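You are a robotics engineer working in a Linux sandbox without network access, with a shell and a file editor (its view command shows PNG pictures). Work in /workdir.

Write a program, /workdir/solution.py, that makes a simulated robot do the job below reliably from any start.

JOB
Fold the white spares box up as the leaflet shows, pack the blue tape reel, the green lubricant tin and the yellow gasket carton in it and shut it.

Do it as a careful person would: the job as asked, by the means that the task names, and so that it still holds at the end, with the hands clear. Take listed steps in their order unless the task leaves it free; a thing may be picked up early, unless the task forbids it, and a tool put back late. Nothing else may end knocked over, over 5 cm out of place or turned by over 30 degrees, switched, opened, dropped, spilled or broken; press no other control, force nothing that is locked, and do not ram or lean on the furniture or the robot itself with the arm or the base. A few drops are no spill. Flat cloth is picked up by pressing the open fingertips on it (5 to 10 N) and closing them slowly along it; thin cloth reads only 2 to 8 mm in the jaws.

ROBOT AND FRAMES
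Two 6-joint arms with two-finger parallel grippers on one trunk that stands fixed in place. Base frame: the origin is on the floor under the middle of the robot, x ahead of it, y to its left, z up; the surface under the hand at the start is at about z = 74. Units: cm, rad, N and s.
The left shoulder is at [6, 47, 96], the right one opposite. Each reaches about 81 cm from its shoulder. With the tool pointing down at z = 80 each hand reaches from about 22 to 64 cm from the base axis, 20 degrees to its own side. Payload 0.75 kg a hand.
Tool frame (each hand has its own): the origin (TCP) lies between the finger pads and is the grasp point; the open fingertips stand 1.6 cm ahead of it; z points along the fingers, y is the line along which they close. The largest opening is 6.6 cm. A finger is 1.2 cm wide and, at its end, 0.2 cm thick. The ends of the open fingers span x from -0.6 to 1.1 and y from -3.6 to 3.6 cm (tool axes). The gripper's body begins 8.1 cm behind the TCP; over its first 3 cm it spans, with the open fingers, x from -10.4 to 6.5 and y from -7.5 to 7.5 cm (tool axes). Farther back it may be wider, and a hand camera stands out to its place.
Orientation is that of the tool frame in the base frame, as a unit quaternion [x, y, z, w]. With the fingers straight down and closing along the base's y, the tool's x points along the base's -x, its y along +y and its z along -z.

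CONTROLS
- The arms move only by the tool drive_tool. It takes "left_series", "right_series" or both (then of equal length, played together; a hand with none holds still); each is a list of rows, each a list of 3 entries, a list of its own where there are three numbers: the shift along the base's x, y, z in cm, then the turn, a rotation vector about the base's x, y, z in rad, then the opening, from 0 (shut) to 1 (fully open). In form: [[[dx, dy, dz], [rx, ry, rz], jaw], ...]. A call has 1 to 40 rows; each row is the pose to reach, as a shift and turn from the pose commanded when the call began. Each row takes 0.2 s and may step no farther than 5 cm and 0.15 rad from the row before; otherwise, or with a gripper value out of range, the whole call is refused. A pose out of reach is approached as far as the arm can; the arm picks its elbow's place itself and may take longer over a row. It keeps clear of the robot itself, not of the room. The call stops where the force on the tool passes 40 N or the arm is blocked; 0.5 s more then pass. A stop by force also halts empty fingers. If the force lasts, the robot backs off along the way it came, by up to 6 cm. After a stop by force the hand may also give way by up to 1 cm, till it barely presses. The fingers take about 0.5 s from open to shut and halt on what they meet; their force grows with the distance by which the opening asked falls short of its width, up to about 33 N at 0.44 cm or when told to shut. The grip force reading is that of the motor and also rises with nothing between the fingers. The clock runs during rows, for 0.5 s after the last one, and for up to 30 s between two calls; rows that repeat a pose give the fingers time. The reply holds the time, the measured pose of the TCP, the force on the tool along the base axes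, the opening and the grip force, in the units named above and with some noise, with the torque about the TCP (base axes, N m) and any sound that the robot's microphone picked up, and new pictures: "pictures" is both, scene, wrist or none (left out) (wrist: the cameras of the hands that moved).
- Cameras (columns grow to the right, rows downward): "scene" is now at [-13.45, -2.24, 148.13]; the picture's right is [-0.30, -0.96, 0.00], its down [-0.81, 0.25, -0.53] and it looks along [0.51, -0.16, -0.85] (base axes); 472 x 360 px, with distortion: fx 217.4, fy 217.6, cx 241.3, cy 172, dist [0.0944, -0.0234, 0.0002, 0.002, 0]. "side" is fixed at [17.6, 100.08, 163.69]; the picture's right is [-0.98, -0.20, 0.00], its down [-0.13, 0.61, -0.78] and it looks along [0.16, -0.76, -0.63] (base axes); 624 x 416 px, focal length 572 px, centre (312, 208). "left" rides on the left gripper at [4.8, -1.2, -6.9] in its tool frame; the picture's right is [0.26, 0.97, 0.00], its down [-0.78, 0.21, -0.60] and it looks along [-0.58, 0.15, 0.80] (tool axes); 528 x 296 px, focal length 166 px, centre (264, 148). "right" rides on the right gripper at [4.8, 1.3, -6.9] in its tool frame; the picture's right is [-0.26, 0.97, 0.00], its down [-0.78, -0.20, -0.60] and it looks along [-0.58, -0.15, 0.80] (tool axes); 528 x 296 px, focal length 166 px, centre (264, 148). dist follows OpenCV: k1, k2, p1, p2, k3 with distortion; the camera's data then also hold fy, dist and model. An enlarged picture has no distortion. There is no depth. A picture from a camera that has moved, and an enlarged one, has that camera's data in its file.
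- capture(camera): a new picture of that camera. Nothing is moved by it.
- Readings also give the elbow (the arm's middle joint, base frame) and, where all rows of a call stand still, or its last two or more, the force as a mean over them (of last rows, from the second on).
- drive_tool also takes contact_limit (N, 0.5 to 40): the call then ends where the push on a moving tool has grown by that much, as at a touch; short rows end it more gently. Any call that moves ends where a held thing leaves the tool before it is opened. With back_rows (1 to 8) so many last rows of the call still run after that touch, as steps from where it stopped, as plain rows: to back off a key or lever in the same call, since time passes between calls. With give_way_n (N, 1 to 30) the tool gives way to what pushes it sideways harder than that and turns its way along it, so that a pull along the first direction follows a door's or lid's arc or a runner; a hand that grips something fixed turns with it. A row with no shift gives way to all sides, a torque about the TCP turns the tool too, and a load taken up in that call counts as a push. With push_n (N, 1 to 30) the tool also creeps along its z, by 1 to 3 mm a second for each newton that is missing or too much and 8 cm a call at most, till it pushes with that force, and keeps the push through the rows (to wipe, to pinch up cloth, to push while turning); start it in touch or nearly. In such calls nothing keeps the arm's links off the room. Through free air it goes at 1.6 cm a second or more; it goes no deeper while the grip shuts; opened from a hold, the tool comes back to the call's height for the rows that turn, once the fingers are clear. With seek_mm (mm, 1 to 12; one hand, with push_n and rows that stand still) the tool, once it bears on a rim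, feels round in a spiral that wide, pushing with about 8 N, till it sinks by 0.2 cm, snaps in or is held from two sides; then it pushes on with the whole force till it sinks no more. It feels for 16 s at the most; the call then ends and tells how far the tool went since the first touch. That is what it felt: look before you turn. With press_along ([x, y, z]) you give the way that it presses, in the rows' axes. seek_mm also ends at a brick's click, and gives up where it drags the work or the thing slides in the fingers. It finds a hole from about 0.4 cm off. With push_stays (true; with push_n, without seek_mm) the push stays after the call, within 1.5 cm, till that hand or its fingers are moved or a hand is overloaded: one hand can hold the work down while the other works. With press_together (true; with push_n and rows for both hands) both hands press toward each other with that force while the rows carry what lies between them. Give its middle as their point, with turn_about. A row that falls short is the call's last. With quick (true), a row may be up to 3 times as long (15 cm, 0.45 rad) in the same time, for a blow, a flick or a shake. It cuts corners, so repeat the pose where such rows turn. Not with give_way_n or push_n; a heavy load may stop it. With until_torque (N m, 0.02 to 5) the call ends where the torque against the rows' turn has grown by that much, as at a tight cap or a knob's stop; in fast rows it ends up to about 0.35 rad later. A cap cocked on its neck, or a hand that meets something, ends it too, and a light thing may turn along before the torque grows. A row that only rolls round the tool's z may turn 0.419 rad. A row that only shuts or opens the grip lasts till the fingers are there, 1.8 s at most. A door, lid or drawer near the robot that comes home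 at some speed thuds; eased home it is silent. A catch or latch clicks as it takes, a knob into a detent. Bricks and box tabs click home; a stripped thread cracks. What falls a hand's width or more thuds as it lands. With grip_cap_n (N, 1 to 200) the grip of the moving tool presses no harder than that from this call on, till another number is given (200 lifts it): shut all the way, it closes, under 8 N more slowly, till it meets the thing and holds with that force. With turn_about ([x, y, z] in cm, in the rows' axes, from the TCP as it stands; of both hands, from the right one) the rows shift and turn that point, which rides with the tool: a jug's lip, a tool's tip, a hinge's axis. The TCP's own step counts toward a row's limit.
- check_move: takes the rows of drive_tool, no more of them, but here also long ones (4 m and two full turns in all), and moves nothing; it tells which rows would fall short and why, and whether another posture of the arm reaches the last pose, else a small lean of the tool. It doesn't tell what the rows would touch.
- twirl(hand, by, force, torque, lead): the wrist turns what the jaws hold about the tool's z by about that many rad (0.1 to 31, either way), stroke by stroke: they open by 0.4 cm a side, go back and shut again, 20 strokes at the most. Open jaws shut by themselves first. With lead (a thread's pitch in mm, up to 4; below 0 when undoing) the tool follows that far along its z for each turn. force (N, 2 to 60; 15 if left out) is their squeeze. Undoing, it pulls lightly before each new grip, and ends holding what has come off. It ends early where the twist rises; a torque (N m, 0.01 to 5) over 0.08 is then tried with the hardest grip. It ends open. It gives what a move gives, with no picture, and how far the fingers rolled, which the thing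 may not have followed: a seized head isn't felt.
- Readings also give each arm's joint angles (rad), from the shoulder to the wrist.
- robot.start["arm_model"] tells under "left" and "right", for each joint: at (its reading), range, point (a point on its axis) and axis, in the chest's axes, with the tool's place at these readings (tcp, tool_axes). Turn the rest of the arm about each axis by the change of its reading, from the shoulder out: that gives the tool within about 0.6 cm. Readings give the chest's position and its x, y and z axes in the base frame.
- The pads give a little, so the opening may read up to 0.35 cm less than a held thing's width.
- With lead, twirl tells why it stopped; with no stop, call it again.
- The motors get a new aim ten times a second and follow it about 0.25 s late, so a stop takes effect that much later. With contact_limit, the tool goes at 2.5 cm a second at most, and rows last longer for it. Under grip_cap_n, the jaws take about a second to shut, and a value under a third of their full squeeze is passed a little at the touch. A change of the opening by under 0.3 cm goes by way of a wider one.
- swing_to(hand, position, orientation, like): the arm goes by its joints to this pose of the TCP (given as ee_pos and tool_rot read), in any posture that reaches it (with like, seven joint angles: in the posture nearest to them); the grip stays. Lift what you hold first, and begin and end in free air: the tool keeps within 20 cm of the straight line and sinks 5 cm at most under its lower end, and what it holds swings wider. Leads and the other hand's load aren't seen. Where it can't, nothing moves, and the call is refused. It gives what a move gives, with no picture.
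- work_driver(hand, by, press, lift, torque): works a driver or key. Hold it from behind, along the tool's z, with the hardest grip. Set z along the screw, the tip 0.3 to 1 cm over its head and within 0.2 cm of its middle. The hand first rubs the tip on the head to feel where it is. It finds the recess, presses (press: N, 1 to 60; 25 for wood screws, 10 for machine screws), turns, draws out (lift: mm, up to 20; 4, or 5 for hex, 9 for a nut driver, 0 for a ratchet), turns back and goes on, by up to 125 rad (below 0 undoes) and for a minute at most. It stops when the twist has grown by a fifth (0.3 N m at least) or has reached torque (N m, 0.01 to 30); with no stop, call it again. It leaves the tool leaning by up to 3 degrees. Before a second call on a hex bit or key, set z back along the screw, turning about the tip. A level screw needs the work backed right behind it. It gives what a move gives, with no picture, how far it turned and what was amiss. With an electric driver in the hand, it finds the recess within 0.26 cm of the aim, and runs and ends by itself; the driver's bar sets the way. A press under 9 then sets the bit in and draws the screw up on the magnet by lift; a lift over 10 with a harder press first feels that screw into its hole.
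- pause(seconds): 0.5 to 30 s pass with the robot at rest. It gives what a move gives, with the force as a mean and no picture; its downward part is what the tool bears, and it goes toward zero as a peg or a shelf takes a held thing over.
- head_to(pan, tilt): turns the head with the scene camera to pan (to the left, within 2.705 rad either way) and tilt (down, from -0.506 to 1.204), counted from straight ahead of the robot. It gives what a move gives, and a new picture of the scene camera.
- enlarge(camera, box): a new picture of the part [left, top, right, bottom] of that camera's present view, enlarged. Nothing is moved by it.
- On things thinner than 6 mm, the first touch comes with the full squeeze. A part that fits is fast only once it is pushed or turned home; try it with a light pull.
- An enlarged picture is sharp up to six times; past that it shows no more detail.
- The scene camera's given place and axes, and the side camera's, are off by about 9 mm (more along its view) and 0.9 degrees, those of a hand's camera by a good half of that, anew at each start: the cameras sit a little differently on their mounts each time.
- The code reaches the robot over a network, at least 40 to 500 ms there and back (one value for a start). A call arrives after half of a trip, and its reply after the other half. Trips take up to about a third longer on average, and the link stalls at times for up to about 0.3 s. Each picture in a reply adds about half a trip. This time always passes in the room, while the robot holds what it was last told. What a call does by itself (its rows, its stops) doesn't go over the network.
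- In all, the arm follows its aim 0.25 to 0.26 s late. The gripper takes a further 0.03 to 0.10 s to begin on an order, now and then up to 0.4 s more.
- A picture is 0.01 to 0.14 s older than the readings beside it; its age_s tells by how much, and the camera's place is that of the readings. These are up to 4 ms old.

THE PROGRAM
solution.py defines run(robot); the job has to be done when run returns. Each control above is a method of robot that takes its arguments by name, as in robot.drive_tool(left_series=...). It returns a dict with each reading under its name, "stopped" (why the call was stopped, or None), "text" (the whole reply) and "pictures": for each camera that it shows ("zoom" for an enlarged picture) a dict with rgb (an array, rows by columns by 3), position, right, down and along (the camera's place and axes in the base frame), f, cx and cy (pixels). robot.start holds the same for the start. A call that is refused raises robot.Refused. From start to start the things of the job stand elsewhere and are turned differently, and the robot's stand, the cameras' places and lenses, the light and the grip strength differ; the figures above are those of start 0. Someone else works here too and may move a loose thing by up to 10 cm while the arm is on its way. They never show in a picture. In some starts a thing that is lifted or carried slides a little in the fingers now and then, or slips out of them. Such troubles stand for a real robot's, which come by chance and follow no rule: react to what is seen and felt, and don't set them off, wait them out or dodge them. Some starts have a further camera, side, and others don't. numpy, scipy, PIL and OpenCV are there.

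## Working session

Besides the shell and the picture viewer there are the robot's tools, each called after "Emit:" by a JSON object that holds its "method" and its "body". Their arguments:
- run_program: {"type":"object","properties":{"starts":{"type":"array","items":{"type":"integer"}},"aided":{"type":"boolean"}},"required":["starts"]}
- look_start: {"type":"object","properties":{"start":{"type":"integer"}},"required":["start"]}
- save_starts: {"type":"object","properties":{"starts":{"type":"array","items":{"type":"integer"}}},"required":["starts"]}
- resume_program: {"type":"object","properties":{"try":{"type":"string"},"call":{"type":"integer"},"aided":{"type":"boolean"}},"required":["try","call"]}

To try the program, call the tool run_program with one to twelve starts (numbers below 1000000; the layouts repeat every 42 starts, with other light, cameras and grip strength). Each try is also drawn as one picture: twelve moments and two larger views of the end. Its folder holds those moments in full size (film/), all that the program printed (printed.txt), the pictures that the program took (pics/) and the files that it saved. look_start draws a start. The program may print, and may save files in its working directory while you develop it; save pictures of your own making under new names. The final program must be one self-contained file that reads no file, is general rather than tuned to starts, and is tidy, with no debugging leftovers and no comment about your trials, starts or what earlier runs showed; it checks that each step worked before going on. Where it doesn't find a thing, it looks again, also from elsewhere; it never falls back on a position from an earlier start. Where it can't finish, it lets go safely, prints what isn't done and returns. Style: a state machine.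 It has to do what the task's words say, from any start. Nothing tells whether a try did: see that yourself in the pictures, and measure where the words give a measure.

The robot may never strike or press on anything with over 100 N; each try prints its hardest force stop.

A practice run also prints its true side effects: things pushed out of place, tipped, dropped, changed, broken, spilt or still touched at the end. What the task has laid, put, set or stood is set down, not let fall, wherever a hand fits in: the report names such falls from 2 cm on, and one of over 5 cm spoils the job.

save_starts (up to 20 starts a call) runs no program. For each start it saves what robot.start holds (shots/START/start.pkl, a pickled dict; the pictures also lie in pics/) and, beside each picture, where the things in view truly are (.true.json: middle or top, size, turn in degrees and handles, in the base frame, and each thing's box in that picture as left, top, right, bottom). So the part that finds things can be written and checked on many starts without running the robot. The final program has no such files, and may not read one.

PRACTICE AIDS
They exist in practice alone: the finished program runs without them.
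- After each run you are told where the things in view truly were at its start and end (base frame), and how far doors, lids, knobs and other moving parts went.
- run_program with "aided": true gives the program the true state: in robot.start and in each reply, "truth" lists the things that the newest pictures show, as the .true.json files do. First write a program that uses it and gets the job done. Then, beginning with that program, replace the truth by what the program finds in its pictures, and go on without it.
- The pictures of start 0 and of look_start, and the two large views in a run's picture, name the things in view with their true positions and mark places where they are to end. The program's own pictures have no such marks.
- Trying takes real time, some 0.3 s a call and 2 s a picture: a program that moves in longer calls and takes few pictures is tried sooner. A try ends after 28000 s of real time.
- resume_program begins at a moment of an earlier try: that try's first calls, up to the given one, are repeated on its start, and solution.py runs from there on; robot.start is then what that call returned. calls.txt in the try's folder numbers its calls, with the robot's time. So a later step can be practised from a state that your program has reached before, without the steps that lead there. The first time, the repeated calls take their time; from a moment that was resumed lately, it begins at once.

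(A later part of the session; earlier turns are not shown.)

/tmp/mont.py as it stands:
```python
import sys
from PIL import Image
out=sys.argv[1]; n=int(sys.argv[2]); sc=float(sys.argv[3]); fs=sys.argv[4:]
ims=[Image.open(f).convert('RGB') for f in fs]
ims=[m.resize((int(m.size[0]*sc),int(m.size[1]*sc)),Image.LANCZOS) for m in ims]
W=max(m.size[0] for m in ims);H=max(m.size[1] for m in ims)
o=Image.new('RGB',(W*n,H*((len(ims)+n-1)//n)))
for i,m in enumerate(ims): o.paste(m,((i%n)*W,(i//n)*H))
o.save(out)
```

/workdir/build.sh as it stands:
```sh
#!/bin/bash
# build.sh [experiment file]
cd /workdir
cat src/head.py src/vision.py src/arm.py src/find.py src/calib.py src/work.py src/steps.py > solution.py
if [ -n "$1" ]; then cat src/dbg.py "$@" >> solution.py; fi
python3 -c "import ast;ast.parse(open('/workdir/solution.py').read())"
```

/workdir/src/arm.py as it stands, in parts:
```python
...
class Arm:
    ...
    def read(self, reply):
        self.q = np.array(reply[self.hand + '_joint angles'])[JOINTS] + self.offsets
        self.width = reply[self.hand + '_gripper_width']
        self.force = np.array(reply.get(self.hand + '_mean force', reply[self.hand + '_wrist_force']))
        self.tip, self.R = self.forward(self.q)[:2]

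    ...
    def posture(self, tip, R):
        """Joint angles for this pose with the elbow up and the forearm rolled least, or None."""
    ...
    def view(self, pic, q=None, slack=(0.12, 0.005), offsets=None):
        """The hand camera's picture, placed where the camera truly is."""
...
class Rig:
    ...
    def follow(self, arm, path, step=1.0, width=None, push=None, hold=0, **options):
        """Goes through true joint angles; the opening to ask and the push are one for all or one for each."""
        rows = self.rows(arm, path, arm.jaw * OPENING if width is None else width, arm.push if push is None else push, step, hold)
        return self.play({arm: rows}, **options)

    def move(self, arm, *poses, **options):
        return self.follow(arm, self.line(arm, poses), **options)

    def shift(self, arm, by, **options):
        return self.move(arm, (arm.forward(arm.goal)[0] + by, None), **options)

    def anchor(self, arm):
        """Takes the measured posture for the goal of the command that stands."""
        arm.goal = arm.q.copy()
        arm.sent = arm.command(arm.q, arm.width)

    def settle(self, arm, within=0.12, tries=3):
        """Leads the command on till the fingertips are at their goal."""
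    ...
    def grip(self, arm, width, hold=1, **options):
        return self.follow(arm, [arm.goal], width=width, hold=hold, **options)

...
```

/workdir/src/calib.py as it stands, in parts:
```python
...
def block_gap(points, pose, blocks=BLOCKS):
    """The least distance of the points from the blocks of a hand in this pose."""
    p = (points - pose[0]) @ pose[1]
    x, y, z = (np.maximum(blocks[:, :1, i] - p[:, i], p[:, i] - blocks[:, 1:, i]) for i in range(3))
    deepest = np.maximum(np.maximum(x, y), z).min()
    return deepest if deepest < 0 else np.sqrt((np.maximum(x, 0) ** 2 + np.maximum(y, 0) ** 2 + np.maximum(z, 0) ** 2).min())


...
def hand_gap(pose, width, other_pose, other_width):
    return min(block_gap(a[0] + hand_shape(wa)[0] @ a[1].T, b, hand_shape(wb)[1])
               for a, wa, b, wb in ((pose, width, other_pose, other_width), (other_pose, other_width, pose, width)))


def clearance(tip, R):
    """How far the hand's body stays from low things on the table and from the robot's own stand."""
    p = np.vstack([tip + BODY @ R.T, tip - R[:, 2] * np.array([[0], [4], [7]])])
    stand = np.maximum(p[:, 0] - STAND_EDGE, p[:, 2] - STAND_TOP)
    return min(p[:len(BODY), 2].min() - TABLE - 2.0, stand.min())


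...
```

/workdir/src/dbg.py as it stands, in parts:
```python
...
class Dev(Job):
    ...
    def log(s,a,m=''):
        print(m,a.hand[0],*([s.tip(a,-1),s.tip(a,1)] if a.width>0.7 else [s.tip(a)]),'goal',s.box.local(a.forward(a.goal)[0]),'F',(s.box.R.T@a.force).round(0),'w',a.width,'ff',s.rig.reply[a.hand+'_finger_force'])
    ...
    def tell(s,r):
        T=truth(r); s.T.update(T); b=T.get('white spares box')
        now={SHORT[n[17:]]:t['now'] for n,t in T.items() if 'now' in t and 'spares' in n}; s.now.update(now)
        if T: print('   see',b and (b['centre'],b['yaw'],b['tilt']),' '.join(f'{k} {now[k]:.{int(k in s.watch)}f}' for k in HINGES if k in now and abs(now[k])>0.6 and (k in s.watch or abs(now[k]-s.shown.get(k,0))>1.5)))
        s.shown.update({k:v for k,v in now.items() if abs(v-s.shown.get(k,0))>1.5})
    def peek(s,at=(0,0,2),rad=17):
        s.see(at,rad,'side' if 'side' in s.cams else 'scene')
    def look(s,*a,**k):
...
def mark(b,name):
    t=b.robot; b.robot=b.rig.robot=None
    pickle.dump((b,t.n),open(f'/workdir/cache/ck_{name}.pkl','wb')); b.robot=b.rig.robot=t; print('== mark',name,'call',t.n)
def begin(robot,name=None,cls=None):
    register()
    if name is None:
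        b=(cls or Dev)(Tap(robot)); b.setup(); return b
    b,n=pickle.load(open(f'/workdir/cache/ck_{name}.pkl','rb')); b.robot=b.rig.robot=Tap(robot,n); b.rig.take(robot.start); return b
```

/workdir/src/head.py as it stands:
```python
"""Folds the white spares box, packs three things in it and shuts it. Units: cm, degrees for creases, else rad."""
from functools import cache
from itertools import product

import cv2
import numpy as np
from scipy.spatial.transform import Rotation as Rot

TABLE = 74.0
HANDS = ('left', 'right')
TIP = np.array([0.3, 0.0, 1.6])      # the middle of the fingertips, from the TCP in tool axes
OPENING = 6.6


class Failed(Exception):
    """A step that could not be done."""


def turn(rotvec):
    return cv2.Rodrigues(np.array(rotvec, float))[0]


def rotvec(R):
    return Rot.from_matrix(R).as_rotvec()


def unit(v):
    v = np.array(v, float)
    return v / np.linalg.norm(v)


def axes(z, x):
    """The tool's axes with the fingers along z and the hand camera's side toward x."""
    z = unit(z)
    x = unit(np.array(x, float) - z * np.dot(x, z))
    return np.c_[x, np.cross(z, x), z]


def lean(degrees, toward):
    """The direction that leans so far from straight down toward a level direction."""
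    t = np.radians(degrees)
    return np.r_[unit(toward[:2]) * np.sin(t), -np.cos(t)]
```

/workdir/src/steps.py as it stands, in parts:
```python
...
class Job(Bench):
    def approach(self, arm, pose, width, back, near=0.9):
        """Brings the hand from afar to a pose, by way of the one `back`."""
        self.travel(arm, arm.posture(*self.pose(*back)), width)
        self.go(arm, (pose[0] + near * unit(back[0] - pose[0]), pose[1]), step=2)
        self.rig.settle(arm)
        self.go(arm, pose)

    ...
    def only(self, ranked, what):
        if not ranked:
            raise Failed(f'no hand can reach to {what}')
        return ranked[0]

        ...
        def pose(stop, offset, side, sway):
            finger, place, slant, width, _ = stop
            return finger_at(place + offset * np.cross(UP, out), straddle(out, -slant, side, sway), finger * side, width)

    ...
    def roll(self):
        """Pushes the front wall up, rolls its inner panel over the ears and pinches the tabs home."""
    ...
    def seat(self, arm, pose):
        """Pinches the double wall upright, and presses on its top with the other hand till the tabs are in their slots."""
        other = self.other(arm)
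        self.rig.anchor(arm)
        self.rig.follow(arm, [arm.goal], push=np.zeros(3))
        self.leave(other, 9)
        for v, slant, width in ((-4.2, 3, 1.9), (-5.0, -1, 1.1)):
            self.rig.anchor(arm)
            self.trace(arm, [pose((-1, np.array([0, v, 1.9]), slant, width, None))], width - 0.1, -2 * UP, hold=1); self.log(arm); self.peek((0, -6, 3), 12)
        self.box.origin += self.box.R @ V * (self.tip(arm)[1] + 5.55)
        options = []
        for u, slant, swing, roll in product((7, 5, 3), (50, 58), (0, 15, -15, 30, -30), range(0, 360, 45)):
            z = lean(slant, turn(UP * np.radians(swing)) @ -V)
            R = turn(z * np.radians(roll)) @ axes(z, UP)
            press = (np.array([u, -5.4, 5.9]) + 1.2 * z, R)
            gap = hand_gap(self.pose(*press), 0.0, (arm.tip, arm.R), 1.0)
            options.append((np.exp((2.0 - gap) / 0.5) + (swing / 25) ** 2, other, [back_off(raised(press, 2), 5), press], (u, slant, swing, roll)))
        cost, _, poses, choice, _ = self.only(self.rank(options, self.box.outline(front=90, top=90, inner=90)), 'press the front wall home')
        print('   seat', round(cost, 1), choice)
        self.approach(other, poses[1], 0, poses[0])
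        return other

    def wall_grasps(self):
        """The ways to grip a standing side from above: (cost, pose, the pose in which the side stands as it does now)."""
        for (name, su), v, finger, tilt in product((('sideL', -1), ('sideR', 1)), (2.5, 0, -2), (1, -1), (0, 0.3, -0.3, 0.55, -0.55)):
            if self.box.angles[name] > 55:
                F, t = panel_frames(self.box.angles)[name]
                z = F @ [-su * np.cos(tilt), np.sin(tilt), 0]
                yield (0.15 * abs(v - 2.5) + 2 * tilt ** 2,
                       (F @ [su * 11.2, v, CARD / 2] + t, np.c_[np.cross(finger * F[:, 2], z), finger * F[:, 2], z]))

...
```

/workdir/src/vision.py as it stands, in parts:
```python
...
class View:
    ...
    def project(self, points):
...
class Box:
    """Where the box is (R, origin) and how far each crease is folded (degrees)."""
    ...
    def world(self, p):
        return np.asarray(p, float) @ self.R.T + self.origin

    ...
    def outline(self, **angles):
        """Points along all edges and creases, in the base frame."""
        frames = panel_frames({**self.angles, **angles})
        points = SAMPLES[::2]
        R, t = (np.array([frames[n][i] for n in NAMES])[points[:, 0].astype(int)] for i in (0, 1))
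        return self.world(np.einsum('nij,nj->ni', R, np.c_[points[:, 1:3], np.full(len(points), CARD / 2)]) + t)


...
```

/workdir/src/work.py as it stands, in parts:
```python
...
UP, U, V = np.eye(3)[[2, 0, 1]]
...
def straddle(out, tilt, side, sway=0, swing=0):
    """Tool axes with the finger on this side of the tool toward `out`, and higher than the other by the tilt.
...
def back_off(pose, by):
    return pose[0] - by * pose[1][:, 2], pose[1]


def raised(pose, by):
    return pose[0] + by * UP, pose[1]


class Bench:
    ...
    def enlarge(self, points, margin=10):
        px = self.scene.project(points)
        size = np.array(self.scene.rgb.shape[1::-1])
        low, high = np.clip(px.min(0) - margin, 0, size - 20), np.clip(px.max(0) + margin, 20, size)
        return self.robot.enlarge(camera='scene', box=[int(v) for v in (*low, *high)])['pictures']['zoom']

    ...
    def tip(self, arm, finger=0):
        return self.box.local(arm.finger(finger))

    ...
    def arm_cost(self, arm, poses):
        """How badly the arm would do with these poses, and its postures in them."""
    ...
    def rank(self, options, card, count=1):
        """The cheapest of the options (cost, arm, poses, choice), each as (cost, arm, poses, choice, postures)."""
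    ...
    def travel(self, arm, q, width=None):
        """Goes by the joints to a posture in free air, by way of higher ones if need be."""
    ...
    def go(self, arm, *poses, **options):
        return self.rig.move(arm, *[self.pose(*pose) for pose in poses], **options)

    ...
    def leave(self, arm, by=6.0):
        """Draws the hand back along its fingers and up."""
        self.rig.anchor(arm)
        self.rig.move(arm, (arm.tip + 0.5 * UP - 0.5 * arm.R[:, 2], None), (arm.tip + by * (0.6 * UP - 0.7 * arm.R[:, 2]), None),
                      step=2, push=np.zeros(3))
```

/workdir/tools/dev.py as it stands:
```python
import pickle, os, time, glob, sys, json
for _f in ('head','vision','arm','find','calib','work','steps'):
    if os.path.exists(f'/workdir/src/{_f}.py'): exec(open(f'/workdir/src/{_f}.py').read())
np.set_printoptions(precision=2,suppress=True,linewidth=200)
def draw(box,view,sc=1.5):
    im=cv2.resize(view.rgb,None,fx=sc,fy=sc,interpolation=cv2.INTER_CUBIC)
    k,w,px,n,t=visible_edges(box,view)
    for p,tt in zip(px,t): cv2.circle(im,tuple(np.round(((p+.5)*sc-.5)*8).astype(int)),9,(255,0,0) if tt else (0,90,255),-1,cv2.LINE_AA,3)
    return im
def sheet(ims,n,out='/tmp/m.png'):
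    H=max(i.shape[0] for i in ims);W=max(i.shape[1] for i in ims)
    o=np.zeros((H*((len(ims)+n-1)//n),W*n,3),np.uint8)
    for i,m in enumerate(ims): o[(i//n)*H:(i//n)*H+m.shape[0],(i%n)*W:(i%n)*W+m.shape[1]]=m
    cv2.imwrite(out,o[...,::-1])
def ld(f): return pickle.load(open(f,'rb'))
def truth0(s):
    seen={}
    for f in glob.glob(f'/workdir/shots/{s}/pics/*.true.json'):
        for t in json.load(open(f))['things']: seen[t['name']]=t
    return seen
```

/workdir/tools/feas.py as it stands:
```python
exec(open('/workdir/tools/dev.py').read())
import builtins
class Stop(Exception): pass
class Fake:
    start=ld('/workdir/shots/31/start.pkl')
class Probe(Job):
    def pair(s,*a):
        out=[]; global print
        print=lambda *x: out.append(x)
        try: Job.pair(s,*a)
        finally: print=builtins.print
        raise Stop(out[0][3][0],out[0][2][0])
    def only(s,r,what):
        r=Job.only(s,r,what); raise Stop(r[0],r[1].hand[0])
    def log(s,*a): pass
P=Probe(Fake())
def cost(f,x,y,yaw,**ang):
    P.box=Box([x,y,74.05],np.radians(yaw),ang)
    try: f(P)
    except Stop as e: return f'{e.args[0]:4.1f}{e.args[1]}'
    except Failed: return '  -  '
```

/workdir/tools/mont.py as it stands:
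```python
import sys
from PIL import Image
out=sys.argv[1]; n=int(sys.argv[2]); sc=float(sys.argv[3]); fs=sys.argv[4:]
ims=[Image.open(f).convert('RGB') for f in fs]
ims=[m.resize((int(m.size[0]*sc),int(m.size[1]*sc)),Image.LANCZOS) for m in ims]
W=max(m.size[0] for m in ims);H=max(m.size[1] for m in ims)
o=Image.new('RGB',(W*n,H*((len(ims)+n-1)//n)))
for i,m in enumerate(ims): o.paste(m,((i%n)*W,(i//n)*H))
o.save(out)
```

Emit:
{"method": "resume_program", "body": {"try": "053_start31", "call": 333, "aided": true}}

```text
start 31: the program ran to its end; ended at 758 s after 19 calls; force stops 2, the hardest at 51 N; side effects: none; picture: runs/055_start31/film.png
truly, at the start (base frame, cm): white spares box middle [33.6, -0.5, 74.1], turned -74.0 degrees; blue tape reel middle [49.9, -18.2, 74.8], turned -95.0 degrees; white spares box inside top [33.7, -0.5, 74.3], turned -74.0 degrees; green lubricant tin middle [34.8, -20.5, 74.9], turned -124.0 degrees; yellow gasket carton middle [58.3, -18.8, 74.9], turned 120.0 degrees; black diffuser middle [36.1, -34.2, 75.2], turned -90.0 degrees; black diffuser middle [27.3, -34.2, 75.2], turned -90.0 degrees; black diffuser middle [44.9, -34.2, 75.2], turned -90.0 degrees; white spares box back wall middle [41.3, 1.8, 74.1], turned to -0.0 degrees (shut 90.0, open 0.0); white spares box left side middle [30.4, 10.3, 74.1], turned to 0.0 degrees (shut 90.0, open 0.0); white spares box left back ear middle [38.1, 12.6, 74.1], turned to 0.0 degrees (shut 90.0, open 0.0); cream impeller middle [36.1, -43.0, 75.0], turned -73.0 degrees; white spares box front wall middle [25.8, -2.8, 74.1], turned to -0.0 degrees (shut 90.0, open 0.0); white spares box left front ear middle [22.4, 8.0, 74.1], turned to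 -0.0 degrees (shut 90.0, open 0.0); white spares box wall top middle [23.4, -3.5, 74.1], turned to -0.0 degrees (shut 90.0, open 0.0); cream impeller middle [27.3, -43.0, 75.0], turned -90.0 degrees
truly, at the end (base frame, cm): white spares box middle [32.7, 5.5, 74.1], turned 5.0 degrees; blue tape reel middle [49.9, -18.2, 74.8], turned -95.0 degrees; white spares box inside top [32.7, 5.7, 74.3], turned 5.0 degrees; green lubricant tin middle [34.8, -20.5, 74.9], turned -124.0 degrees; yellow gasket carton middle [58.3, -18.8, 74.9], turned 120.0 degrees; white spares box inner wall middle [33.3, -1.0, 78.9], turned to 73.3 degrees (shut 90.0, open 0.0); white spares box wall top middle [33.5, -3.0, 77.9], turned to 35.3 degrees (shut 90.0, open 0.0); white spares box left front ear middle [26.7, -0.7, 76.4], turned to 88.5 degrees (shut 90.0, open 0.0); white spares box front wall middle [33.4, -1.7, 75.9], turned to 52.4 degrees (shut 90.0, open 0.0); white spares box right front ear middle [39.7, 0.5, 76.4], turned to 88.4 degrees (shut 90.0, open 0.0); white spares box left side middle [23.5, 4.7, 76.3], turned to 88.0 degrees (shut 90.0, open 0.0); white spares box right side middle [41.9, 6.4, 76.3], turned to 88.0 degrees (shut 90.0, open 0.0); white spares box left back ear middle [25.3, 11.1, 76.4], turned to 74.1 degrees (shut 90.0, open 0.0); white spares box right back ear middle [38.9, 11.9, 76.4], turned to 85.9 degrees (shut 90.0, open 0.0); white spares box back wall middle [32.0, 13.6, 74.1], turned to 0.0 degrees (shut 90.0, open 0.0); white spares box right lid wing middle [41.5, 22.3, 74.2], turned to 0.4 degrees (shut 90.0, open 0.0)
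truly, parts that move: white spares box back wall turns from 90 (shut) to 0 (open) degrees: -0 at the start, -0 to 0.7 on the way, 0 at the end; white spares box left side turns from 90 (shut) to 0 (open) degrees: 0 at the start, 0 to 88 on the way, 88 at the end; white spares box left back ear turns from 90 (shut) to 0 (open) degrees: 0 at the start, 0 to 74.1 on the way, 74.1 at the end; white spares box front wall turns from 90 (shut) to 0 (open) degrees: -0 at the start, -0 to 90.6 on the way, 52.4 at the end; white spares box left front ear turns from 90 (shut) to 0 (open) degrees: -0 at the start, -0 to 92.2 on the way, 88.5 at the end; white spares box wall top turns from 90 (shut) to 0 (open) degrees: -0 at the start, -0 to 64.9 on the way, 35.3 at the end; white spares box inner wall turns from 90 (shut) to 0 (open) degrees: 35.7 at the start, 29.9 to 124.1 on the way, 73.3 at the end; white spares box right front ear turns from 90 (shut) to 0 (open) degrees: 84.4 at the start, 84.4 to 90.1 on the way, 88.4 at the end
 l [ 6.72 -6.41  5.53] goal [ 6.68 -6.35  5.62] F [-5.  5.  3.] w 0.0 ff 17.9
 r [-3.35 -6.08  0.97] [-3.33 -5.13  0.84] goal [-3.39 -5.7   0.86] F [-2. -5.  2.] w 0.96 ff 10.6
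   see ([33.1, 4.4, 74.2], 1.0, 0) sideR 88 sideL 88 earBR 86 earBL 74 earFR 90 earFL 90 front 90.6 top 58.7 inner 120.5
 l [ 6.53 -6.3   5.19] goal [ 6.72 -6.41  5.43] F [-0. -4. 18.] w 0.0 ff 18.3
 r [-3.31 -6.08  0.96] [-3.28 -5.13  0.84] goal [-3.39 -5.7   0.86] F [-1. -2.  1.] w 0.96 ff 11.0
   see ([33.1, 4.5, 74.1], 1.0, 0) front 90.6 top 59.8 inner 119.6
 l [ 6.5  -6.24  5.16] goal [ 6.53 -6.3   5.09] F [  2. -10.  29.] w 0.0 ff 17.8
 r [-3.4  -6.03  0.86] [-3.37 -5.08  0.73] goal [-3.39 -5.7   0.86] F [-1. -2.  1.] w 0.96 ff 10.6
   see ([33.1, 4.5, 74.1], 1.0, 0) front 90.6 top 60.7 inner 118.7
   STOP 340 stopped in row 3 (left hand): the force on the tool passed its limit at 47 N (the readings are from after the 
 l [ 6.85 -6.1   5.32] goal [ 6.85 -6.1   5.32] F [ 2. -1.  0.] w 0.0 ff 0.2
 r [-3.44 -5.77  1.22] [-3.41 -4.83  1.1 ] goal [-3.42 -5.3   1.16] F [-2. -3.  1.] w 0.95 ff 10.6
   see ([32.9, 4.7, 74.3], 2.0, 1) front 90.5 top 64.8 inner 115.0
   STOP 342 stopped in row 9 (left hand): the force on the tool passed its limit at 51 N (the readings are from after the 
 l [ 7.15 -5.48  4.9 ] goal [ 7.15 -5.48  4.9 ] F [-1.  1. -1.] w 0.0 ff 0.1
 r [-3.55 -5.67  1.11] [-3.52 -4.64  0.98] goal [-3.54 -5.15  1.04] F [-2. -3.  2.] w 1.04 ff 12.8
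   see ([32.5, 5.2, 74.3], 6.0, 1) front 90.5 top 63.9 inner 115.8
 l [ 7.17 -5.43  4.88] goal [ 7.15 -5.48  4.9 ] F [-2.  3. -0.] w 0.0 ff 0.1
 r [-3.62 -5.46  1.19] [-3.59 -4.49  1.08] goal [-3.54 -5.15  1.04] F [-0.  0.  2.] w 0.98 ff 22.9
   see ([32.5, 5.3, 74.3], 5.0, 1) front 90.5 top 63.5 inner 116.1
 l [ 7.22 -5.39  4.88] goal [ 7.15 -5.48  4.9 ] F [-2.  1. -1.] w 0.0 ff 0.1
 r [-3.61 -5.34  0.9 ] [-3.58 -4.39  0.8 ] goal [-3.6  -4.98  0.93] F [-2. -5. 22.] w 0.95 ff 22.6
   see ([32.5, 5.4, 74.1], 5.0, 0) front 90.5 top 63.4 inner 116.2
 l [ 8.46 -3.31 11.16] goal [ 8.67 -3.08 11.67] F [ 1. -1. -4.] w 0.0 ff 0.1
 r [-3.63 -5.29  0.95] [-3.6  -4.36  0.85] goal [-3.6  -4.98  0.93] F [-2. -4. 22.] w 0.94 ff 23.3
   see ([32.5, 5.4, 74.1], 5.0, 0) front 90.5 top 63.6 inner 116.0
   see ([32.7, 5.5, 74.1], 5.0, 0) earFR 88 front 52.4 top 35.3 inner 73.3
== mark front call 352
```

```bash
cd /workdir && python3 - <<'E'
s=open('src/steps.py').read()
a=s.index("        self.box.origin += self.box.R @ V * (self.tip(arm)[1] + 5.55)")
b=s.index("    def wall_grasps")
s=s[:a]+'''        return self.press_top(arm)

    def press_top(self, arm):
        other = self.other(arm)
        self.box.origin += self.box.R @ V * (self.tip(arm)[1] + 5.6)
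        options = []
        for u, slant, swing, side in product((7.5, 6, 4.5), (16, 24, 32, 40, 48), (40, 55, 70, -40, -55, -70), (1, -1)):
            z = lean(slant, turn(UP * np.radians(swing)) @ -V)
            press = (np.array([u, -5.25, 5.15]), axes(z, side * np.cross(z, UP)))
            gap = hand_gap(self.pose(*press), 0.0, (arm.tip, arm.R), 1.0)
            options.append((np.exp((2.0 - gap) / 0.5) + 3 * np.cos(np.radians(swing)), other, [back_off(raised(press, 3), 3), press], (u, slant, swing, side, gap)))
        cost, _, poses, choice, _ = self.only(self.rank(options, self.box.outline(front=90, top=90, inner=90)), 'press the front wall home')
        print('   seat', round(cost, 1), choice)
        self.approach(other, poses[1], 0, poses[0])
        return other

'''+s[b:]
open('src/steps.py','w').write(s)
E
cat > /tmp/t.py <<'E'
exec(open('/workdir/tools/feas.py').read())
A=dict(sideL=90,sideR=90,earFL=90,earFR=90,earBL=80,earBR=84,front=90,top=60,inner=120)
def f(side,sway,u):
    def g(p):
        p.right.tip,p.right.R=p.pose(np.array([u,-5.6,1.9]),straddle(-V,0,side,sway)); p.press_top(p.right)
    return g
for side,sway in product((-1,1),(0,-8,8)):
  for x in (33,35,37):
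    print(side,sway,x,[cost(f(side,sway,-3.5),x,y,0,**A) for y in (0,4,8)])
print(straddle(-V,0,-1,-8))
E
python3 /tmp/t.py; grep pair runs/053_start31/printed.txt
```

```text
-1 0 33 ['  -  ', '  -  ', '  -  ']
-1 0 35 ['  -  ', '  -  ', '  -  ']
-1 0 37 ['  -  ', '  -  ', '  -  ']
-1 -8 33 ['  -  ', '  -  ', '  -  ']
-1 -8 35 ['  -  ', '  -  ', '  -  ']
-1 -8 37 ['  -  ', '  -  ', '  -  ']
-1 8 33 ['  -  ', '18.9l', '11.0l']
-1 8 35 ['  -  ', '22.8l', '18.3l']
-1 8 37 ['  -  ', '  -  ', '20.5l']
1 0 33 ['24.2l', ' 3.9l', ' 2.8l']
1 0 35 ['  -  ', ' 6.4l', ' 3.3l']
1 0 37 ['  -  ', '  -  ', ' 4.8l']
1 -8 33 ['  -  ', '10.6l', ' 9.0l']
1 -8 35 ['  -  ', '14.6l', '10.0l']
1 -8 37 ['  -  ', '  -  ', '12.3l']
1 8 33 [' 5.1l', ' 3.1l', ' 2.6l']
1 8 35 ['  -  ', ' 3.9l', ' 2.8l']
1 8 37 ['  -  ', ' 6.0l', ' 3.3l']
[[-0.99  0.   -0.14]
 [ 0.    1.    0.  ]
 [ 0.14  0.   -0.99]]
   pair roll the front wall right [5.  2.7 2.  2.6] [-3.5 -1.   0. ] hold [1.5  2.2  0.43] [-0.31 -0.43 -0.85] 5.0
```

```bash
cd /workdir && sed -i 's/product((7.5, 6, 4.5), (16, 24, 32, 40, 48)/product(-np.sign(self.tip(arm)[0]) * np.array([7.5, 6, 4.5]), (16, 24, 32, 40, 48)/; s/(-3.5, -2.5), .roll the front wall./OFFS, "roll the front wall"/' src/steps.py && echo "OFFS=(3.5,2.5)" >> src/head.py && cat > /tmp/t.py <<'E'
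exec(open('/workdir/tools/feas.py').read())
A=dict(sideL=90,sideR=90,earFL=90,earFR=90,earBL=80,earBR=84,front=90,top=60,inner=120)
def f(side,sway,u):
    def g(p):
        p.right.tip,p.right.R=p.pose(np.array([u,-5.6,1.9]),straddle(-V,0,side,sway)); p.press_top(p.right)
    return g
for side,sway in product((-1,),(0,-8,8)):
  for x in (33,35,37):
    print(side,sway,x,[cost(f(side,sway,3.5),x,y,0,**A) for y in (0,4,8)])
A=dict(sideL=80,sideR=88,earFL=84,earFR=84,earBL=80,earBR=84,front=22,top=9,inner=36)
for x in (33,35,37):
    print(x,[cost(lambda p:p.roll(),x,y,0,**A) for y in (0,4,8)])
E
python3 /tmp/t.py
```

```text
-1 0 33 ['  -  ', '  -  ', '  -  ']
-1 0 35 ['  -  ', '  -  ', '  -  ']
-1 0 37 ['18.2l', '18.7l', '19.8l']
-1 -8 33 ['16.1l', '16.1l', '16.1l']
-1 -8 35 ['13.3l', '14.7l', '16.0l']
-1 -8 37 [' 4.2l', ' 4.3l', ' 4.4l']
-1 8 33 ['  -  ', '  -  ', '  -  ']
-1 8 35 ['  -  ', '  -  ', '  -  ']
-1 8 37 ['  -  ', '  -  ', '  -  ']
33 [' 4.6r', ' 4.9r', ' 5.5r']
35 [' 4.6r', ' 4.9r', ' 5.8r']
37 [' 4.7r', ' 4.9r', ' 6.5r']
```

```bash
cd /workdir && cat > /tmp/e.py <<'E'
def run(robot):
    b=begin(robot,'pinch'); rig=b.rig; L,Rr=b.left,b.right; robot=b.robot
    arm,o=Rr,L
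    for a in (L,Rr): rig.anchor(a)
    b.watch=('front','top','inner')
    pk=lambda: (b.log(o),b.log(arm), b.peek((0,-6,3),12))
    rig.grip(arm,0,grip_cap_n=12)
    R=b.box.R.T@o.R
    cs=np.array([[x,y,0] for x in (-.55,.55) for y in (-.2,.2)])@R.T; low=cs[np.argmin(cs[:,2])]; print(low)
    for dv in (0.25,0.45):
        v=b.tip(arm)[1]+dv
        rig.anchor(o); b.go(o,(b.tip(o)+0.8*UP,None),(np.array([6.5,v,5.4])-low,None),push=np.zeros(3)); rig.settle(o,0.08,4); pk()
        for f in (6,14,21):
            rig.anchor(o); rig.shift(o,-(0.4 if f==6 else 0.05)*UP,push=-f*UP,hold=1); pk()
            if b.now['top']>85: break
        if b.now['top']>80: break
    b.leave(o); pk()
    rig.anchor(arm); rig.follow(arm,[arm.goal],push=np.zeros(3),width=OPENING,hold=2)
    b.leave(arm); b.look(); mark(b,'front')
E
./build.sh /tmp/e.py
```

```text
(no output)
```

Emit:
{"method": "resume_program", "body": {"try": "053_start31", "call": 333, "aided": true}}

```text
start 31: the program ran to its end; ended at 770 s after 30 calls; force stops 0; side effects: spares box inner is still touched; picture: runs/056_start31/film.png
truly, at the start (base frame, cm): white spares box middle [33.6, -0.5, 74.1], turned -74.0 degrees; blue tape reel middle [49.9, -18.2, 74.8], turned -95.0 degrees; white spares box inside top [33.7, -0.5, 74.3], turned -74.0 degrees; green lubricant tin middle [34.8, -20.5, 74.9], turned -124.0 degrees; yellow gasket carton middle [58.3, -18.8, 74.9], turned 120.0 degrees; black diffuser middle [36.1, -34.2, 75.2], turned -90.0 degrees; black diffuser middle [27.3, -34.2, 75.2], turned -90.0 degrees; black diffuser middle [44.9, -34.2, 75.2], turned -90.0 degrees; white spares box back wall middle [41.3, 1.8, 74.1], turned to -0.0 degrees (shut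 90.0, open 0.0); white spares box left side middle [30.4, 10.3, 74.1], turned to 0.0 degrees (shut 90.0, open 0.0); white spares box left back ear middle [38.1, 12.6, 74.1], turned to 0.0 degrees (shut 90.0, open 0.0); cream impeller middle [36.1, -43.0, 75.0], turned -73.0 degrees; white spares box front wall middle [25.8, -2.8, 74.1], turned to -0.0 degrees (shut 90.0, open 0.0); white spares box left front ear middle [22.4, 8.0, 74.1], turned to -0.0 degrees (shut 90.0, open 0.0); white spares box wall top middle [23.4, -3.5, 74.1], turned to -0.0 degrees (shut 90.0, open 0.0); cream impeller middle [27.3, -43.0, 75.0], turned -90.0 degrees
truly, at the end (base frame, cm): white spares box middle [33.3, 5.1, 74.1], turned 2.0 degrees; blue tape reel middle [49.9, -18.2, 74.8], turned -95.0 degrees; white spares box inside top [33.2, 5.3, 74.3], turned 2.0 degrees; green lubricant tin middle [34.8, -20.5, 74.9], turned -124.0 degrees; yellow gasket carton middle [58.3, -18.8, 74.9], turned 120.0 degrees; white spares box right front ear middle [40.0, -0.3, 76.4], turned to 88.5 degrees (shut 90.0, open 0.0); white spares box inner wall middle [33.4, -1.1, 78.8], turned to 79.3 degrees (shut 90.0, open 0.0); white spares box right side middle [42.5, 5.4, 76.3], turned to 87.8 degrees (shut 90.0, open 0.0); white spares box wall top middle [33.5, -3.2, 78.1], turned to 34.6 degrees (shut 90.0, open 0.0); white spares box front wall middle [33.5, -2.0, 76.0], turned to 56.4 degrees (shut 90.0, open 0.0); white spares box left front ear middle [26.9, -0.7, 76.4], turned to 88.5 degrees (shut 90.0, open 0.0); white spares box right back ear middle [39.9, 11.1, 76.4], turned to 85.9 degrees (shut 90.0, open 0.0); white spares box left side middle [24.0, 4.8, 76.3], turned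 to 87.8 degrees (shut 90.0, open 0.0); white spares box back wall middle [33.0, 13.2, 74.2], turned to 0.0 degrees (shut 90.0, open 0.0); white spares box left back ear middle [26.2, 11.1, 76.4], turned to 74.1 degrees (shut 90.0, open 0.0); white spares box lid middle [32.8, 20.7, 74.2], turned to 0.0 degrees (shut 90.0, open 0.0)
truly, parts that move: white spares box back wall turns from 90 (shut) to 0 (open) degrees: -0 at the start, -0 to 2 on the way, 0 at the end; white spares box left side turns from 90 (shut) to 0 (open) degrees: 0 at the start, 0 to 87.8 on the way, 87.8 at the end; white spares box left back ear turns from 90 (shut) to 0 (open) degrees: 0 at the start, 0 to 74.1 on the way, 74.1 at the end; white spares box front wall turns from 90 (shut) to 0 (open) degrees: -0 at the start, -0 to 90.6 on the way, 56.4 at the end; white spares box left front ear turns from 90 (shut) to 0 (open) degrees: -0 at the start, -0 to 90 on the way, 88.5 at the end; white spares box wall top turns from 90 (shut) to 0 (open) degrees: -0 at the start, -0 to 60.3 on the way, 34.6 at the end; white spares box inner wall turns from 90 (shut) to 0 (open) degrees: 120.4 at the start, 79.3 to 120.7 on the way, 79.3 at the end; white spares box right front ear turns from 90 (shut) to 0 (open) degrees: 90 at the start, 88.5 to 90 on the way, 88.5 at the end
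[-0.07  0.36 -0.45]
 l [ 6.59 -5.65  5.86] goal [ 6.56 -5.72  5.86] F [-5.  4.  2.] w 0.0 ff 18.7
 r [-3.34 -6.14  0.87] [-3.31 -5.19  0.74] goal [-3.39 -5.7   0.86] F [-2. -2.  2.] w 0.96 ff 10.8
   see ([33.1, 4.4, 74.1], 1.0, 0) sideR 88 sideL 88 earBR 86 earBL 74 earFR 90 earFL 90 front 90.6 top 59.4 inner 119.9
 l [ 6.49 -4.71  3.81] goal [ 6.59 -5.65  5.46] F [1. 0. 2.] w 0.0 ff 17.8
 r [-3.43 -6.09  0.87] [-3.4  -5.14  0.74] goal [-3.39 -5.7   0.86] F [-1. -2.  2.] w 0.96 ff 10.8
   see ([33.1, 4.5, 74.1], 1.0, 0) front 90.6 top 59.5 inner 119.8
 l [ 6.35 -4.4   3.35] goal [ 6.49 -4.71  3.76] F [ 0. -3. 17.] w 0.0 ff 18.1
 r [-3.42 -6.07  0.86] [-3.39 -5.12  0.74] goal [-3.39 -5.7   0.86] F [-1. -2.  2.] w 0.96 ff 11.4
   see ([33.1, 4.5, 74.1], 1.0, 0) front 90.6 top 59.6 inner 119.8
 l [ 6.12 -4.2   2.99] goal [ 6.35 -4.4   3.3 ] F [ 2. -8. 25.] w 0.0 ff 17.6
 r [-3.42 -6.07  0.86] [-3.39 -5.12  0.74] goal [-3.39 -5.7   0.86] F [-1. -0.  1.] w 0.96 ff 10.8
   see ([33.1, 4.5, 74.1], 1.0, 0) front 90.6 top 59.6 inner 119.7
 l [ 6.84 -5.5   6.08] goal [ 6.57 -5.5   5.85] F [-2.  5.  0.] w 0.0 ff 18.0
 r [-3.52 -5.92  0.91] [-3.5  -4.97  0.79] goal [-3.39 -5.7   0.86] F [-1. -2.  3.] w 0.96 ff 11.3
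   see ([33.0, 4.5, 74.2], 1.0, 0) front 90.6 top 59.9 inner 119.5
 l [ 6.37 -5.2   4.59] goal [ 6.84 -5.5   5.68] F [-1.  1.  6.] w 0.0 ff 18.2
 r [-3.56 -5.9   0.91] [-3.54 -4.95  0.79] goal [-3.39 -5.7   0.86] F [-0. -1.  1.] w 0.96 ff 10.7
   see ([33.0, 4.6, 74.2], 1.0, 0) front 90.6 top 60.0 inner 119.4
 l [ 6.23 -3.8   2.54] goal [ 6.37 -5.2   4.54] F [-2.  2.  7.] w 0.0 ff 18.0
 r [-3.58 -5.84  0.9 ] [-3.56 -4.89  0.78] goal [-3.39 -5.7   0.86] F [-1. -1.  2.] w 0.96 ff 11.2
   see ([33.0, 4.6, 74.1], 1.0, 0) front 90.6 top 60.3 inner 119.1
 l [ 5.98 -3.54  2.19] goal [ 6.23 -3.8   2.49] F [-2. -3. 16.] w 0.0 ff 17.6
 r [-3.54 -5.87  0.9 ] [-3.52 -4.91  0.78] goal [-3.39 -5.7   0.86] F [ 0. -0.  2.] w 0.96 ff 11.1
   see ([33.0, 4.6, 74.1], 1.0, 0) front 90.6 top 60.3 inner 119.1
   STOP 359 stopped in row 8 (left hand): the arm was blocked (hand on the other arm); the commanded pose is now the measu
 l [ 5.21 -3.32  5.22] goal [ 5.21 -3.32  5.22] F [-4.  4.  1.] w 0.0 ff 17.9
 r [-3.13 -5.35  1.82] [-3.11 -4.47  1.73] goal [-3.39 -5.7   0.86] F [-2. -3.  1.] w 0.88 ff 10.5
   see ([33.2, 5.1, 74.7], 2.0, 4) front 90.6 top 60.2 inner 119.2 back 2 lid 2
   see ([33.3, 5.1, 74.1], 2.0, 0) front 56.5 top 34.6 inner 79.3
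== mark front call 363
```

```bash
cd /workdir && cat > /tmp/e.py <<'E'
def run(robot):
    b=begin(robot,'pinch'); rig=b.rig; L,Rr=b.left,b.right; robot=b.robot
    arm,o=Rr,L
    for a in (L,Rr): rig.anchor(a)
    b.watch=('front','top','inner')
    rig.grip(arm,0,grip_cap_n=200); b.log(arm)
    rig.move(o,(o.tip+np.array([1,4,2.]),None),step=2)
    opts=[]
    for s,sw,v,sg in product((45,55,65),(0,15,-15),(-1,0.5),(1,-1)):
        z=lean(s,turn(UP*np.radians(sw))@-V); p=(np.array([5,v,2.5]),axes(z,sg*UP))
        opts.append((np.exp((2-hand_gap(b.pose(*p),6.6,(arm.tip,arm.R),1))/.5)+(sg>0)*3,o,[raised(p,5),p],(s,sw,v,sg)))
    c,_,poses,ch,_=b.rank(opts,np.zeros((1,3)))[0]; print(c,ch)
    b.travel(o,o.posture(*b.pose(*raised(poses[1],6))),3.0); b.go(o,poses[1]); rig.settle(o); b.log(o)
    r=robot.capture(camera='left'); v=o.view(r['pictures']['left'])
    for P,w in (([5,-5.1,0.5],2.8),([4,-5.1,2.5],6)):
        P=b.box.world(P); q=v.project(P); w=166*w/((P-v.eye)@v.R[:,2]); h=w*296/528; print(q,w)
        x=np.clip(q[0],w,528-w); y=np.clip(q[1],h,296-h)
        b.tell(robot.enlarge(camera='left',box=[int(x-w),int(y-h),int(x+w),int(y+h)]))
E
./build.sh /tmp/e.py
```

```text
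(no output)
```

Emit:
{"method": "resume_program", "body": {"try": "053_start31", "call": 333, "aided": true}}

```text
start 31: the program ran to its end; ended at 749 s after 8 calls; force stops 0; side effects: spares box front is still touched; spares box inner is still touched; picture: runs/057_start31/film.png
truly, at the start (base frame, cm): white spares box middle [33.6, -0.5, 74.1], turned -74.0 degrees; blue tape reel middle [49.9, -18.2, 74.8], turned -95.0 degrees; white spares box inside top [33.7, -0.5, 74.3], turned -74.0 degrees; green lubricant tin middle [34.8, -20.5, 74.9], turned -124.0 degrees; yellow gasket carton middle [58.3, -18.8, 74.9], turned 120.0 degrees; black diffuser middle [36.1, -34.2, 75.2], turned -90.0 degrees; black diffuser middle [27.3, -34.2, 75.2], turned -90.0 degrees; black diffuser middle [44.9, -34.2, 75.2], turned -90.0 degrees; white spares box back wall middle [41.3, 1.8, 74.1], turned to -0.0 degrees (shut 90.0, open 0.0); white spares box left side middle [30.4, 10.3, 74.1], turned to 0.0 degrees (shut 90.0, open 0.0); white spares box left back ear middle [38.1, 12.6, 74.1], turned to 0.0 degrees (shut 90.0, open 0.0); cream impeller middle [36.1, -43.0, 75.0], turned -73.0 degrees; white spares box front wall middle [25.8, -2.8, 74.1], turned to -0.0 degrees (shut 90.0, open 0.0); white spares box left front ear middle [22.4, 8.0, 74.1], turned to -0.0 degrees (shut 90.0, open 0.0); white spares box wall top middle [23.4, -3.5, 74.1], turned to -0.0 degrees (shut 90.0, open 0.0); cream impeller middle [27.3, -43.0, 75.0], turned -90.0 degrees
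truly, at the end (base frame, cm): white spares box middle [33.0, 4.5, 74.2], turned 1.0 degrees; blue tape reel middle [49.9, -18.2, 74.8], turned -95.0 degrees; white spares box inside top [33.0, 4.7, 74.3], turned 1.0 degrees; green lubricant tin middle [34.8, -20.5, 74.9], turned -124.0 degrees; yellow gasket carton middle [58.3, -18.8, 74.9], turned 120.0 degrees; white spares box left front ear middle [26.7, -1.2, 76.4], turned to 90.0 degrees (shut 90.0, open 0.0); white spares box inner wall middle [33.2, -0.7, 76.7], turned to 120.4 degrees (shut 90.0, open 0.0); white spares box front wall middle [33.2, -1.4, 76.4], turned to 90.6 degrees (shut 90.0, open 0.0); white spares box wall top middle [33.2, -1.0, 78.7], turned to 58.9 degrees (shut 90.0, open 0.0); white spares box right back ear middle [39.7, 10.4, 76.4], turned to 86.0 degrees (shut 90.0, open 0.0); white spares box right side middle [42.3, 4.7, 76.3], turned to 87.8 degrees (shut 90.0, open 0.0); white spares box left side middle [23.8, 4.3, 76.3], turned to 87.7 degrees (shut 90.0, open 0.0); white spares box back wall middle [32.8, 12.6, 74.1], turned to 0.2 degrees (shut 90.0, open 0.0); white spares box left back ear middle [26.0, 10.6, 76.4], turned to 74.0 degrees (shut 90.0, open 0.0); white spares box lid middle [32.7, 20.1, 74.2], turned to -0.0 degrees (shut 90.0, open 0.0); white spares box right lid wing middle [42.9, 20.6, 74.2], turned to 0.1 degrees (shut 90.0, open 0.0)
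truly, parts that move: white spares box back wall turns from 90 (shut) to 0 (open) degrees: -0 at the start, -0 to 0.3 on the way, 0.2 at the end; white spares box left side turns from 90 (shut) to 0 (open) degrees: 0 at the start, 0 to 87.7 on the way, 87.7 at the end; white spares box left back ear turns from 90 (shut) to 0 (open) degrees: 0 at the start, 0 to 74 on the way, 74 at the end; white spares box front wall turns from 90 (shut) to 0 (open) degrees: -0 at the start, -0 to 90.6 on the way, 90.6 at the end; white spares box left front ear turns from 90 (shut) to 0 (open) degrees: -0 at the start, -0 to 90 on the way, 90 at the end; white spares box wall top turns from 90 (shut) to 0 (open) degrees: -0 at the start, -0 to 58.9 on the way, 58.9 at the end; white spares box inner wall turns from 90 (shut) to 0 (open) degrees: 120.4 at the start, 120.4 to 121.1 on the way, 120.4 at the end; white spares box right front ear turns from 90 (shut) to 0 (open) degrees: 90 at the start, 90 to 90 on the way, 90 at the end
 r [-3.37 -6.11  0.97] [-3.35 -5.18  0.85] goal [-3.39 -5.7   0.86] F [-3. -6.  2.] w 0.93 ff 22.7
3.860266587328137 (45, -15, 0.5, -1)
 l [3.55 0.87 2.5 ] [6.44 0.08 2.52] goal [5.  0.5 2.5] F [-3.  3.  2.] w 3.0 ff 0.0
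[274.88 124.46] 30.440709758281383
   see ([33.0, 4.5, 74.2], 1.0, 0) sideR 88 sideL 88 earBR 86 earBL 74 earFL 90 front 90.6 top 58.9 inner 120.4
[260.35 143.68] 66.20407440489076
   see ([33.0, 4.5, 74.2], 1.0, 0) front 90.6 top 58.9 inner 120.4
```

```bash
cd /workdir && d=$(ls -d runs/* | sort -V | tail -1); python3 tools/mont.py /tmp/m.png 2 1.3 $(ls $d/pics/*.png | tail -3)
```

```text
(no output)
```

View /tmp/m.png

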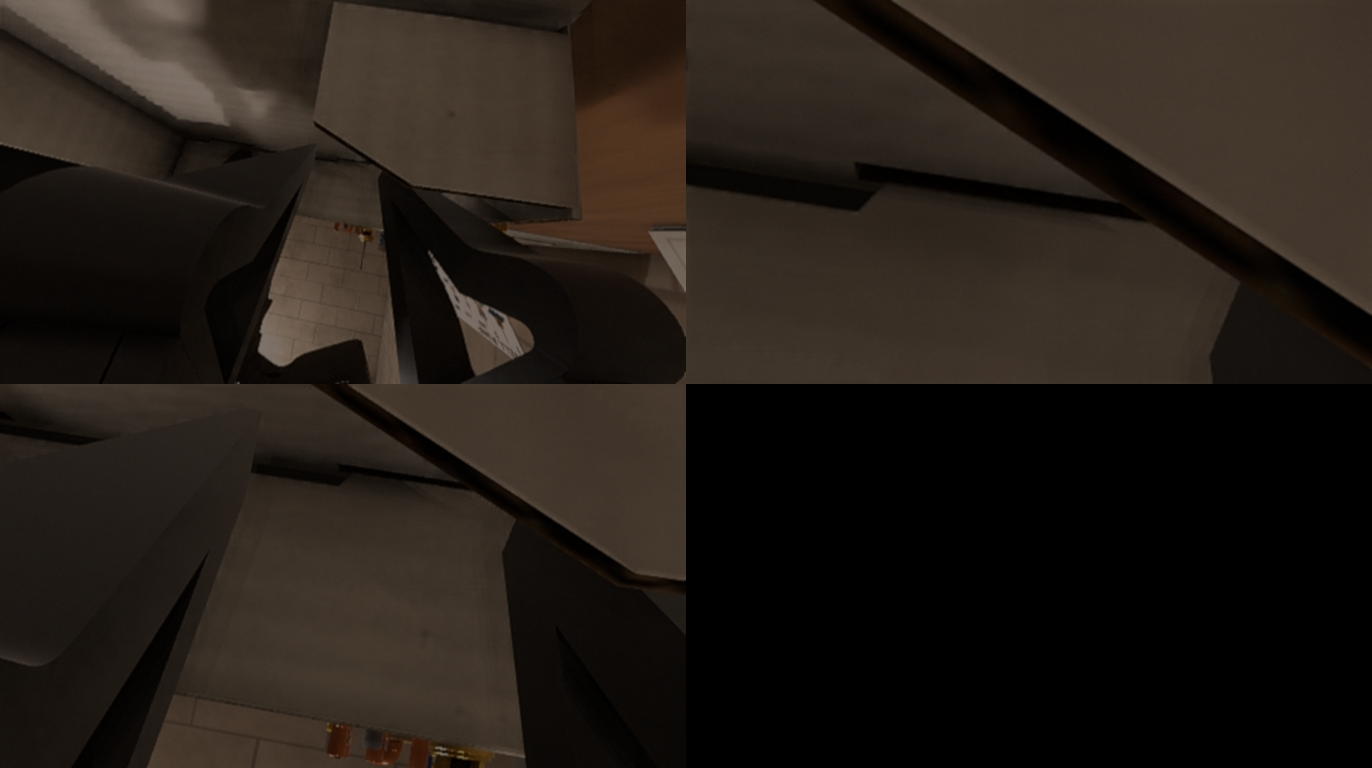

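```bash
cd /workdir && python3 - <<'E'
s=open('src/steps.py').read()
a=s.index("        for u, slant, swing, side in product(-np.sign")
b=s.index("        cost, _, poses, choice, _ = self.only(self.rank(options, self.box.outline(front=90")
s=s[:a]+'''        for u, slant, swing, side in product((1, 2.5, 4, 5.5), (62, 66), (0, 12, -12, 24, -24), (1, -1)):
            z = lean(slant, turn(UP * np.radians(swing)) @ -V)
            press = (np.array([u, -5.4, 5.7]) + 1.0 * z, axes(z, side * np.cross(z, UP)))
            gap = hand_gap(self.pose(*press), 0.0, (arm.tip, arm.R), 1.0)
            options.append((np.exp((2.0 - gap) / 0.5) + (swing / 20) ** 2 + (66 - slant), other, [raised(back_off(press, 3), 3), press], (u, slant, swing, side, gap)))
'''+s[b:]
open('src/steps.py','w').write(s)
E
cat > /tmp/t.py <<'E'
exec(open('/workdir/tools/feas.py').read())
A=dict(sideL=90,sideR=90,earFL=90,earFR=90,earBL=74,earBR=84,front=90,top=60,inner=120)
def f(side,sway,u):
    def g(p):
        p.right.tip,p.right.R=p.pose(np.array([u,-5.6,1.]),straddle(-V,0,side,sway)); p.press_top(p.right)
    return g
for side,sway in product((-1,),(0,8)):
  for x in (33,35,37):
    print(side,sway,x,[cost(f(side,sway,-3.5),x,y,0,**A) for y in (0,4,8)])
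E
python3 /tmp/t.py
cat > /tmp/e.py <<'E'
def run(robot):
    b=begin(robot,'pinch'); rig=b.rig; L,Rr=b.left,b.right; robot=b.robot
    arm,o=Rr,L
    for a in (L,Rr): rig.anchor(a)
    b.watch=('front','top','inner')
    pk=lambda: (b.log(o),b.log(arm), b.peek((0,-6,3),12))
    rig.grip(arm,0,grip_cap_n=12)
    rig.move(o,(o.tip+np.array([1,5,3.]),None),step=2)
    b.press_top(arm); pk()
    for f in (6,14,20,26):
        rig.anchor(o); rig.shift(o,-(0.3 if f==6 else 0.0)*UP,push=-f*UP,hold=1); pk()
        if b.now['top']>85: break
    rig.anchor(o); rig.move(o,(o.tip+1.5*UP,None),(o.tip+3*UP-7*o.R[:,2],None),push=np.zeros(3),step=2); pk()
    rig.anchor(arm); rig.follow(arm,[arm.goal],push=np.zeros(3),width=OPENING,hold=2)
    b.leave(arm); b.look(); mark(b,'front')
E
./build.sh /tmp/e.py
```

```text
-1 0 33 ['  -  ', '  -  ', '  -  ']
-1 0 35 ['  -  ', '  -  ', '  -  ']
-1 0 37 ['  -  ', '  -  ', '  -  ']
-1 8 33 ['  -  ', '  -  ', '  -  ']
-1 8 35 ['  -  ', '  -  ', '  -  ']
-1 8 37 ['  -  ', '  -  ', '  -  ']
```

```bash
cd /workdir && cat > /tmp/t.py <<'E'
exec(open('/workdir/tools/feas.py').read())
A=dict(sideL=90,sideR=90,earFL=90,earFR=90,earBL=74,earBR=84,front=90,top=60,inner=120)
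p=P; p.box=Box([33,4.4,74.05],0,A); arm=p.right; other=p.left
arm.tip,arm.R=p.pose(np.array([-3.5,-5.6,1.]),straddle(-V,0,-1,0))
card=p.box.outline()
for u, slant, swing, side in product((1, 3, 5.5), (58,62,66), (0, 15,-15,30), (1, -1)):
    z = lean(slant, turn(UP * np.radians(swing)) @ -V)
    press = (np.array([u, -5.4, 5.7]) + 1.0 * z, axes(z, side * np.cross(z, UP)))
    gap = hand_gap(p.pose(*press), 0.0, (arm.tip, arm.R), 1.0)
    c,q=p.arm_cost(other,[press])
    if gap>0.3 and c<100: print(u,slant,swing,side,round(gap,1),round(clearance(*p.pose(*press)),1),round(block_gap(card,p.pose(*press)),1),round(c,1),q[0])
print(other.limits.T)
E
python3 /tmp/t.py
```

```text
3 62 -15 1 0.3 0.9 -0.8 0.6 [ 0.72  0.84  1.57  1.54  0.92 -0.71]
3 66 -15 1 1.0 0.2 -1.4 0.7 [ 0.71  0.86  1.57  1.61  0.97 -0.78]
5.5 62 -15 1 0.3 0.9 -1.1 0.6 [ 0.68  0.88  1.47  1.47  0.94 -0.64]
5.5 66 -15 1 1.0 0.2 -1.6 0.6 [ 0.67  0.91  1.47  1.55  0.99 -0.71]
[[-3.01 -1.78  0.07 -3.01 -1.79 -3.01]
 [ 3.01  1.18  3.07  3.01  2.16  3.01]]
```

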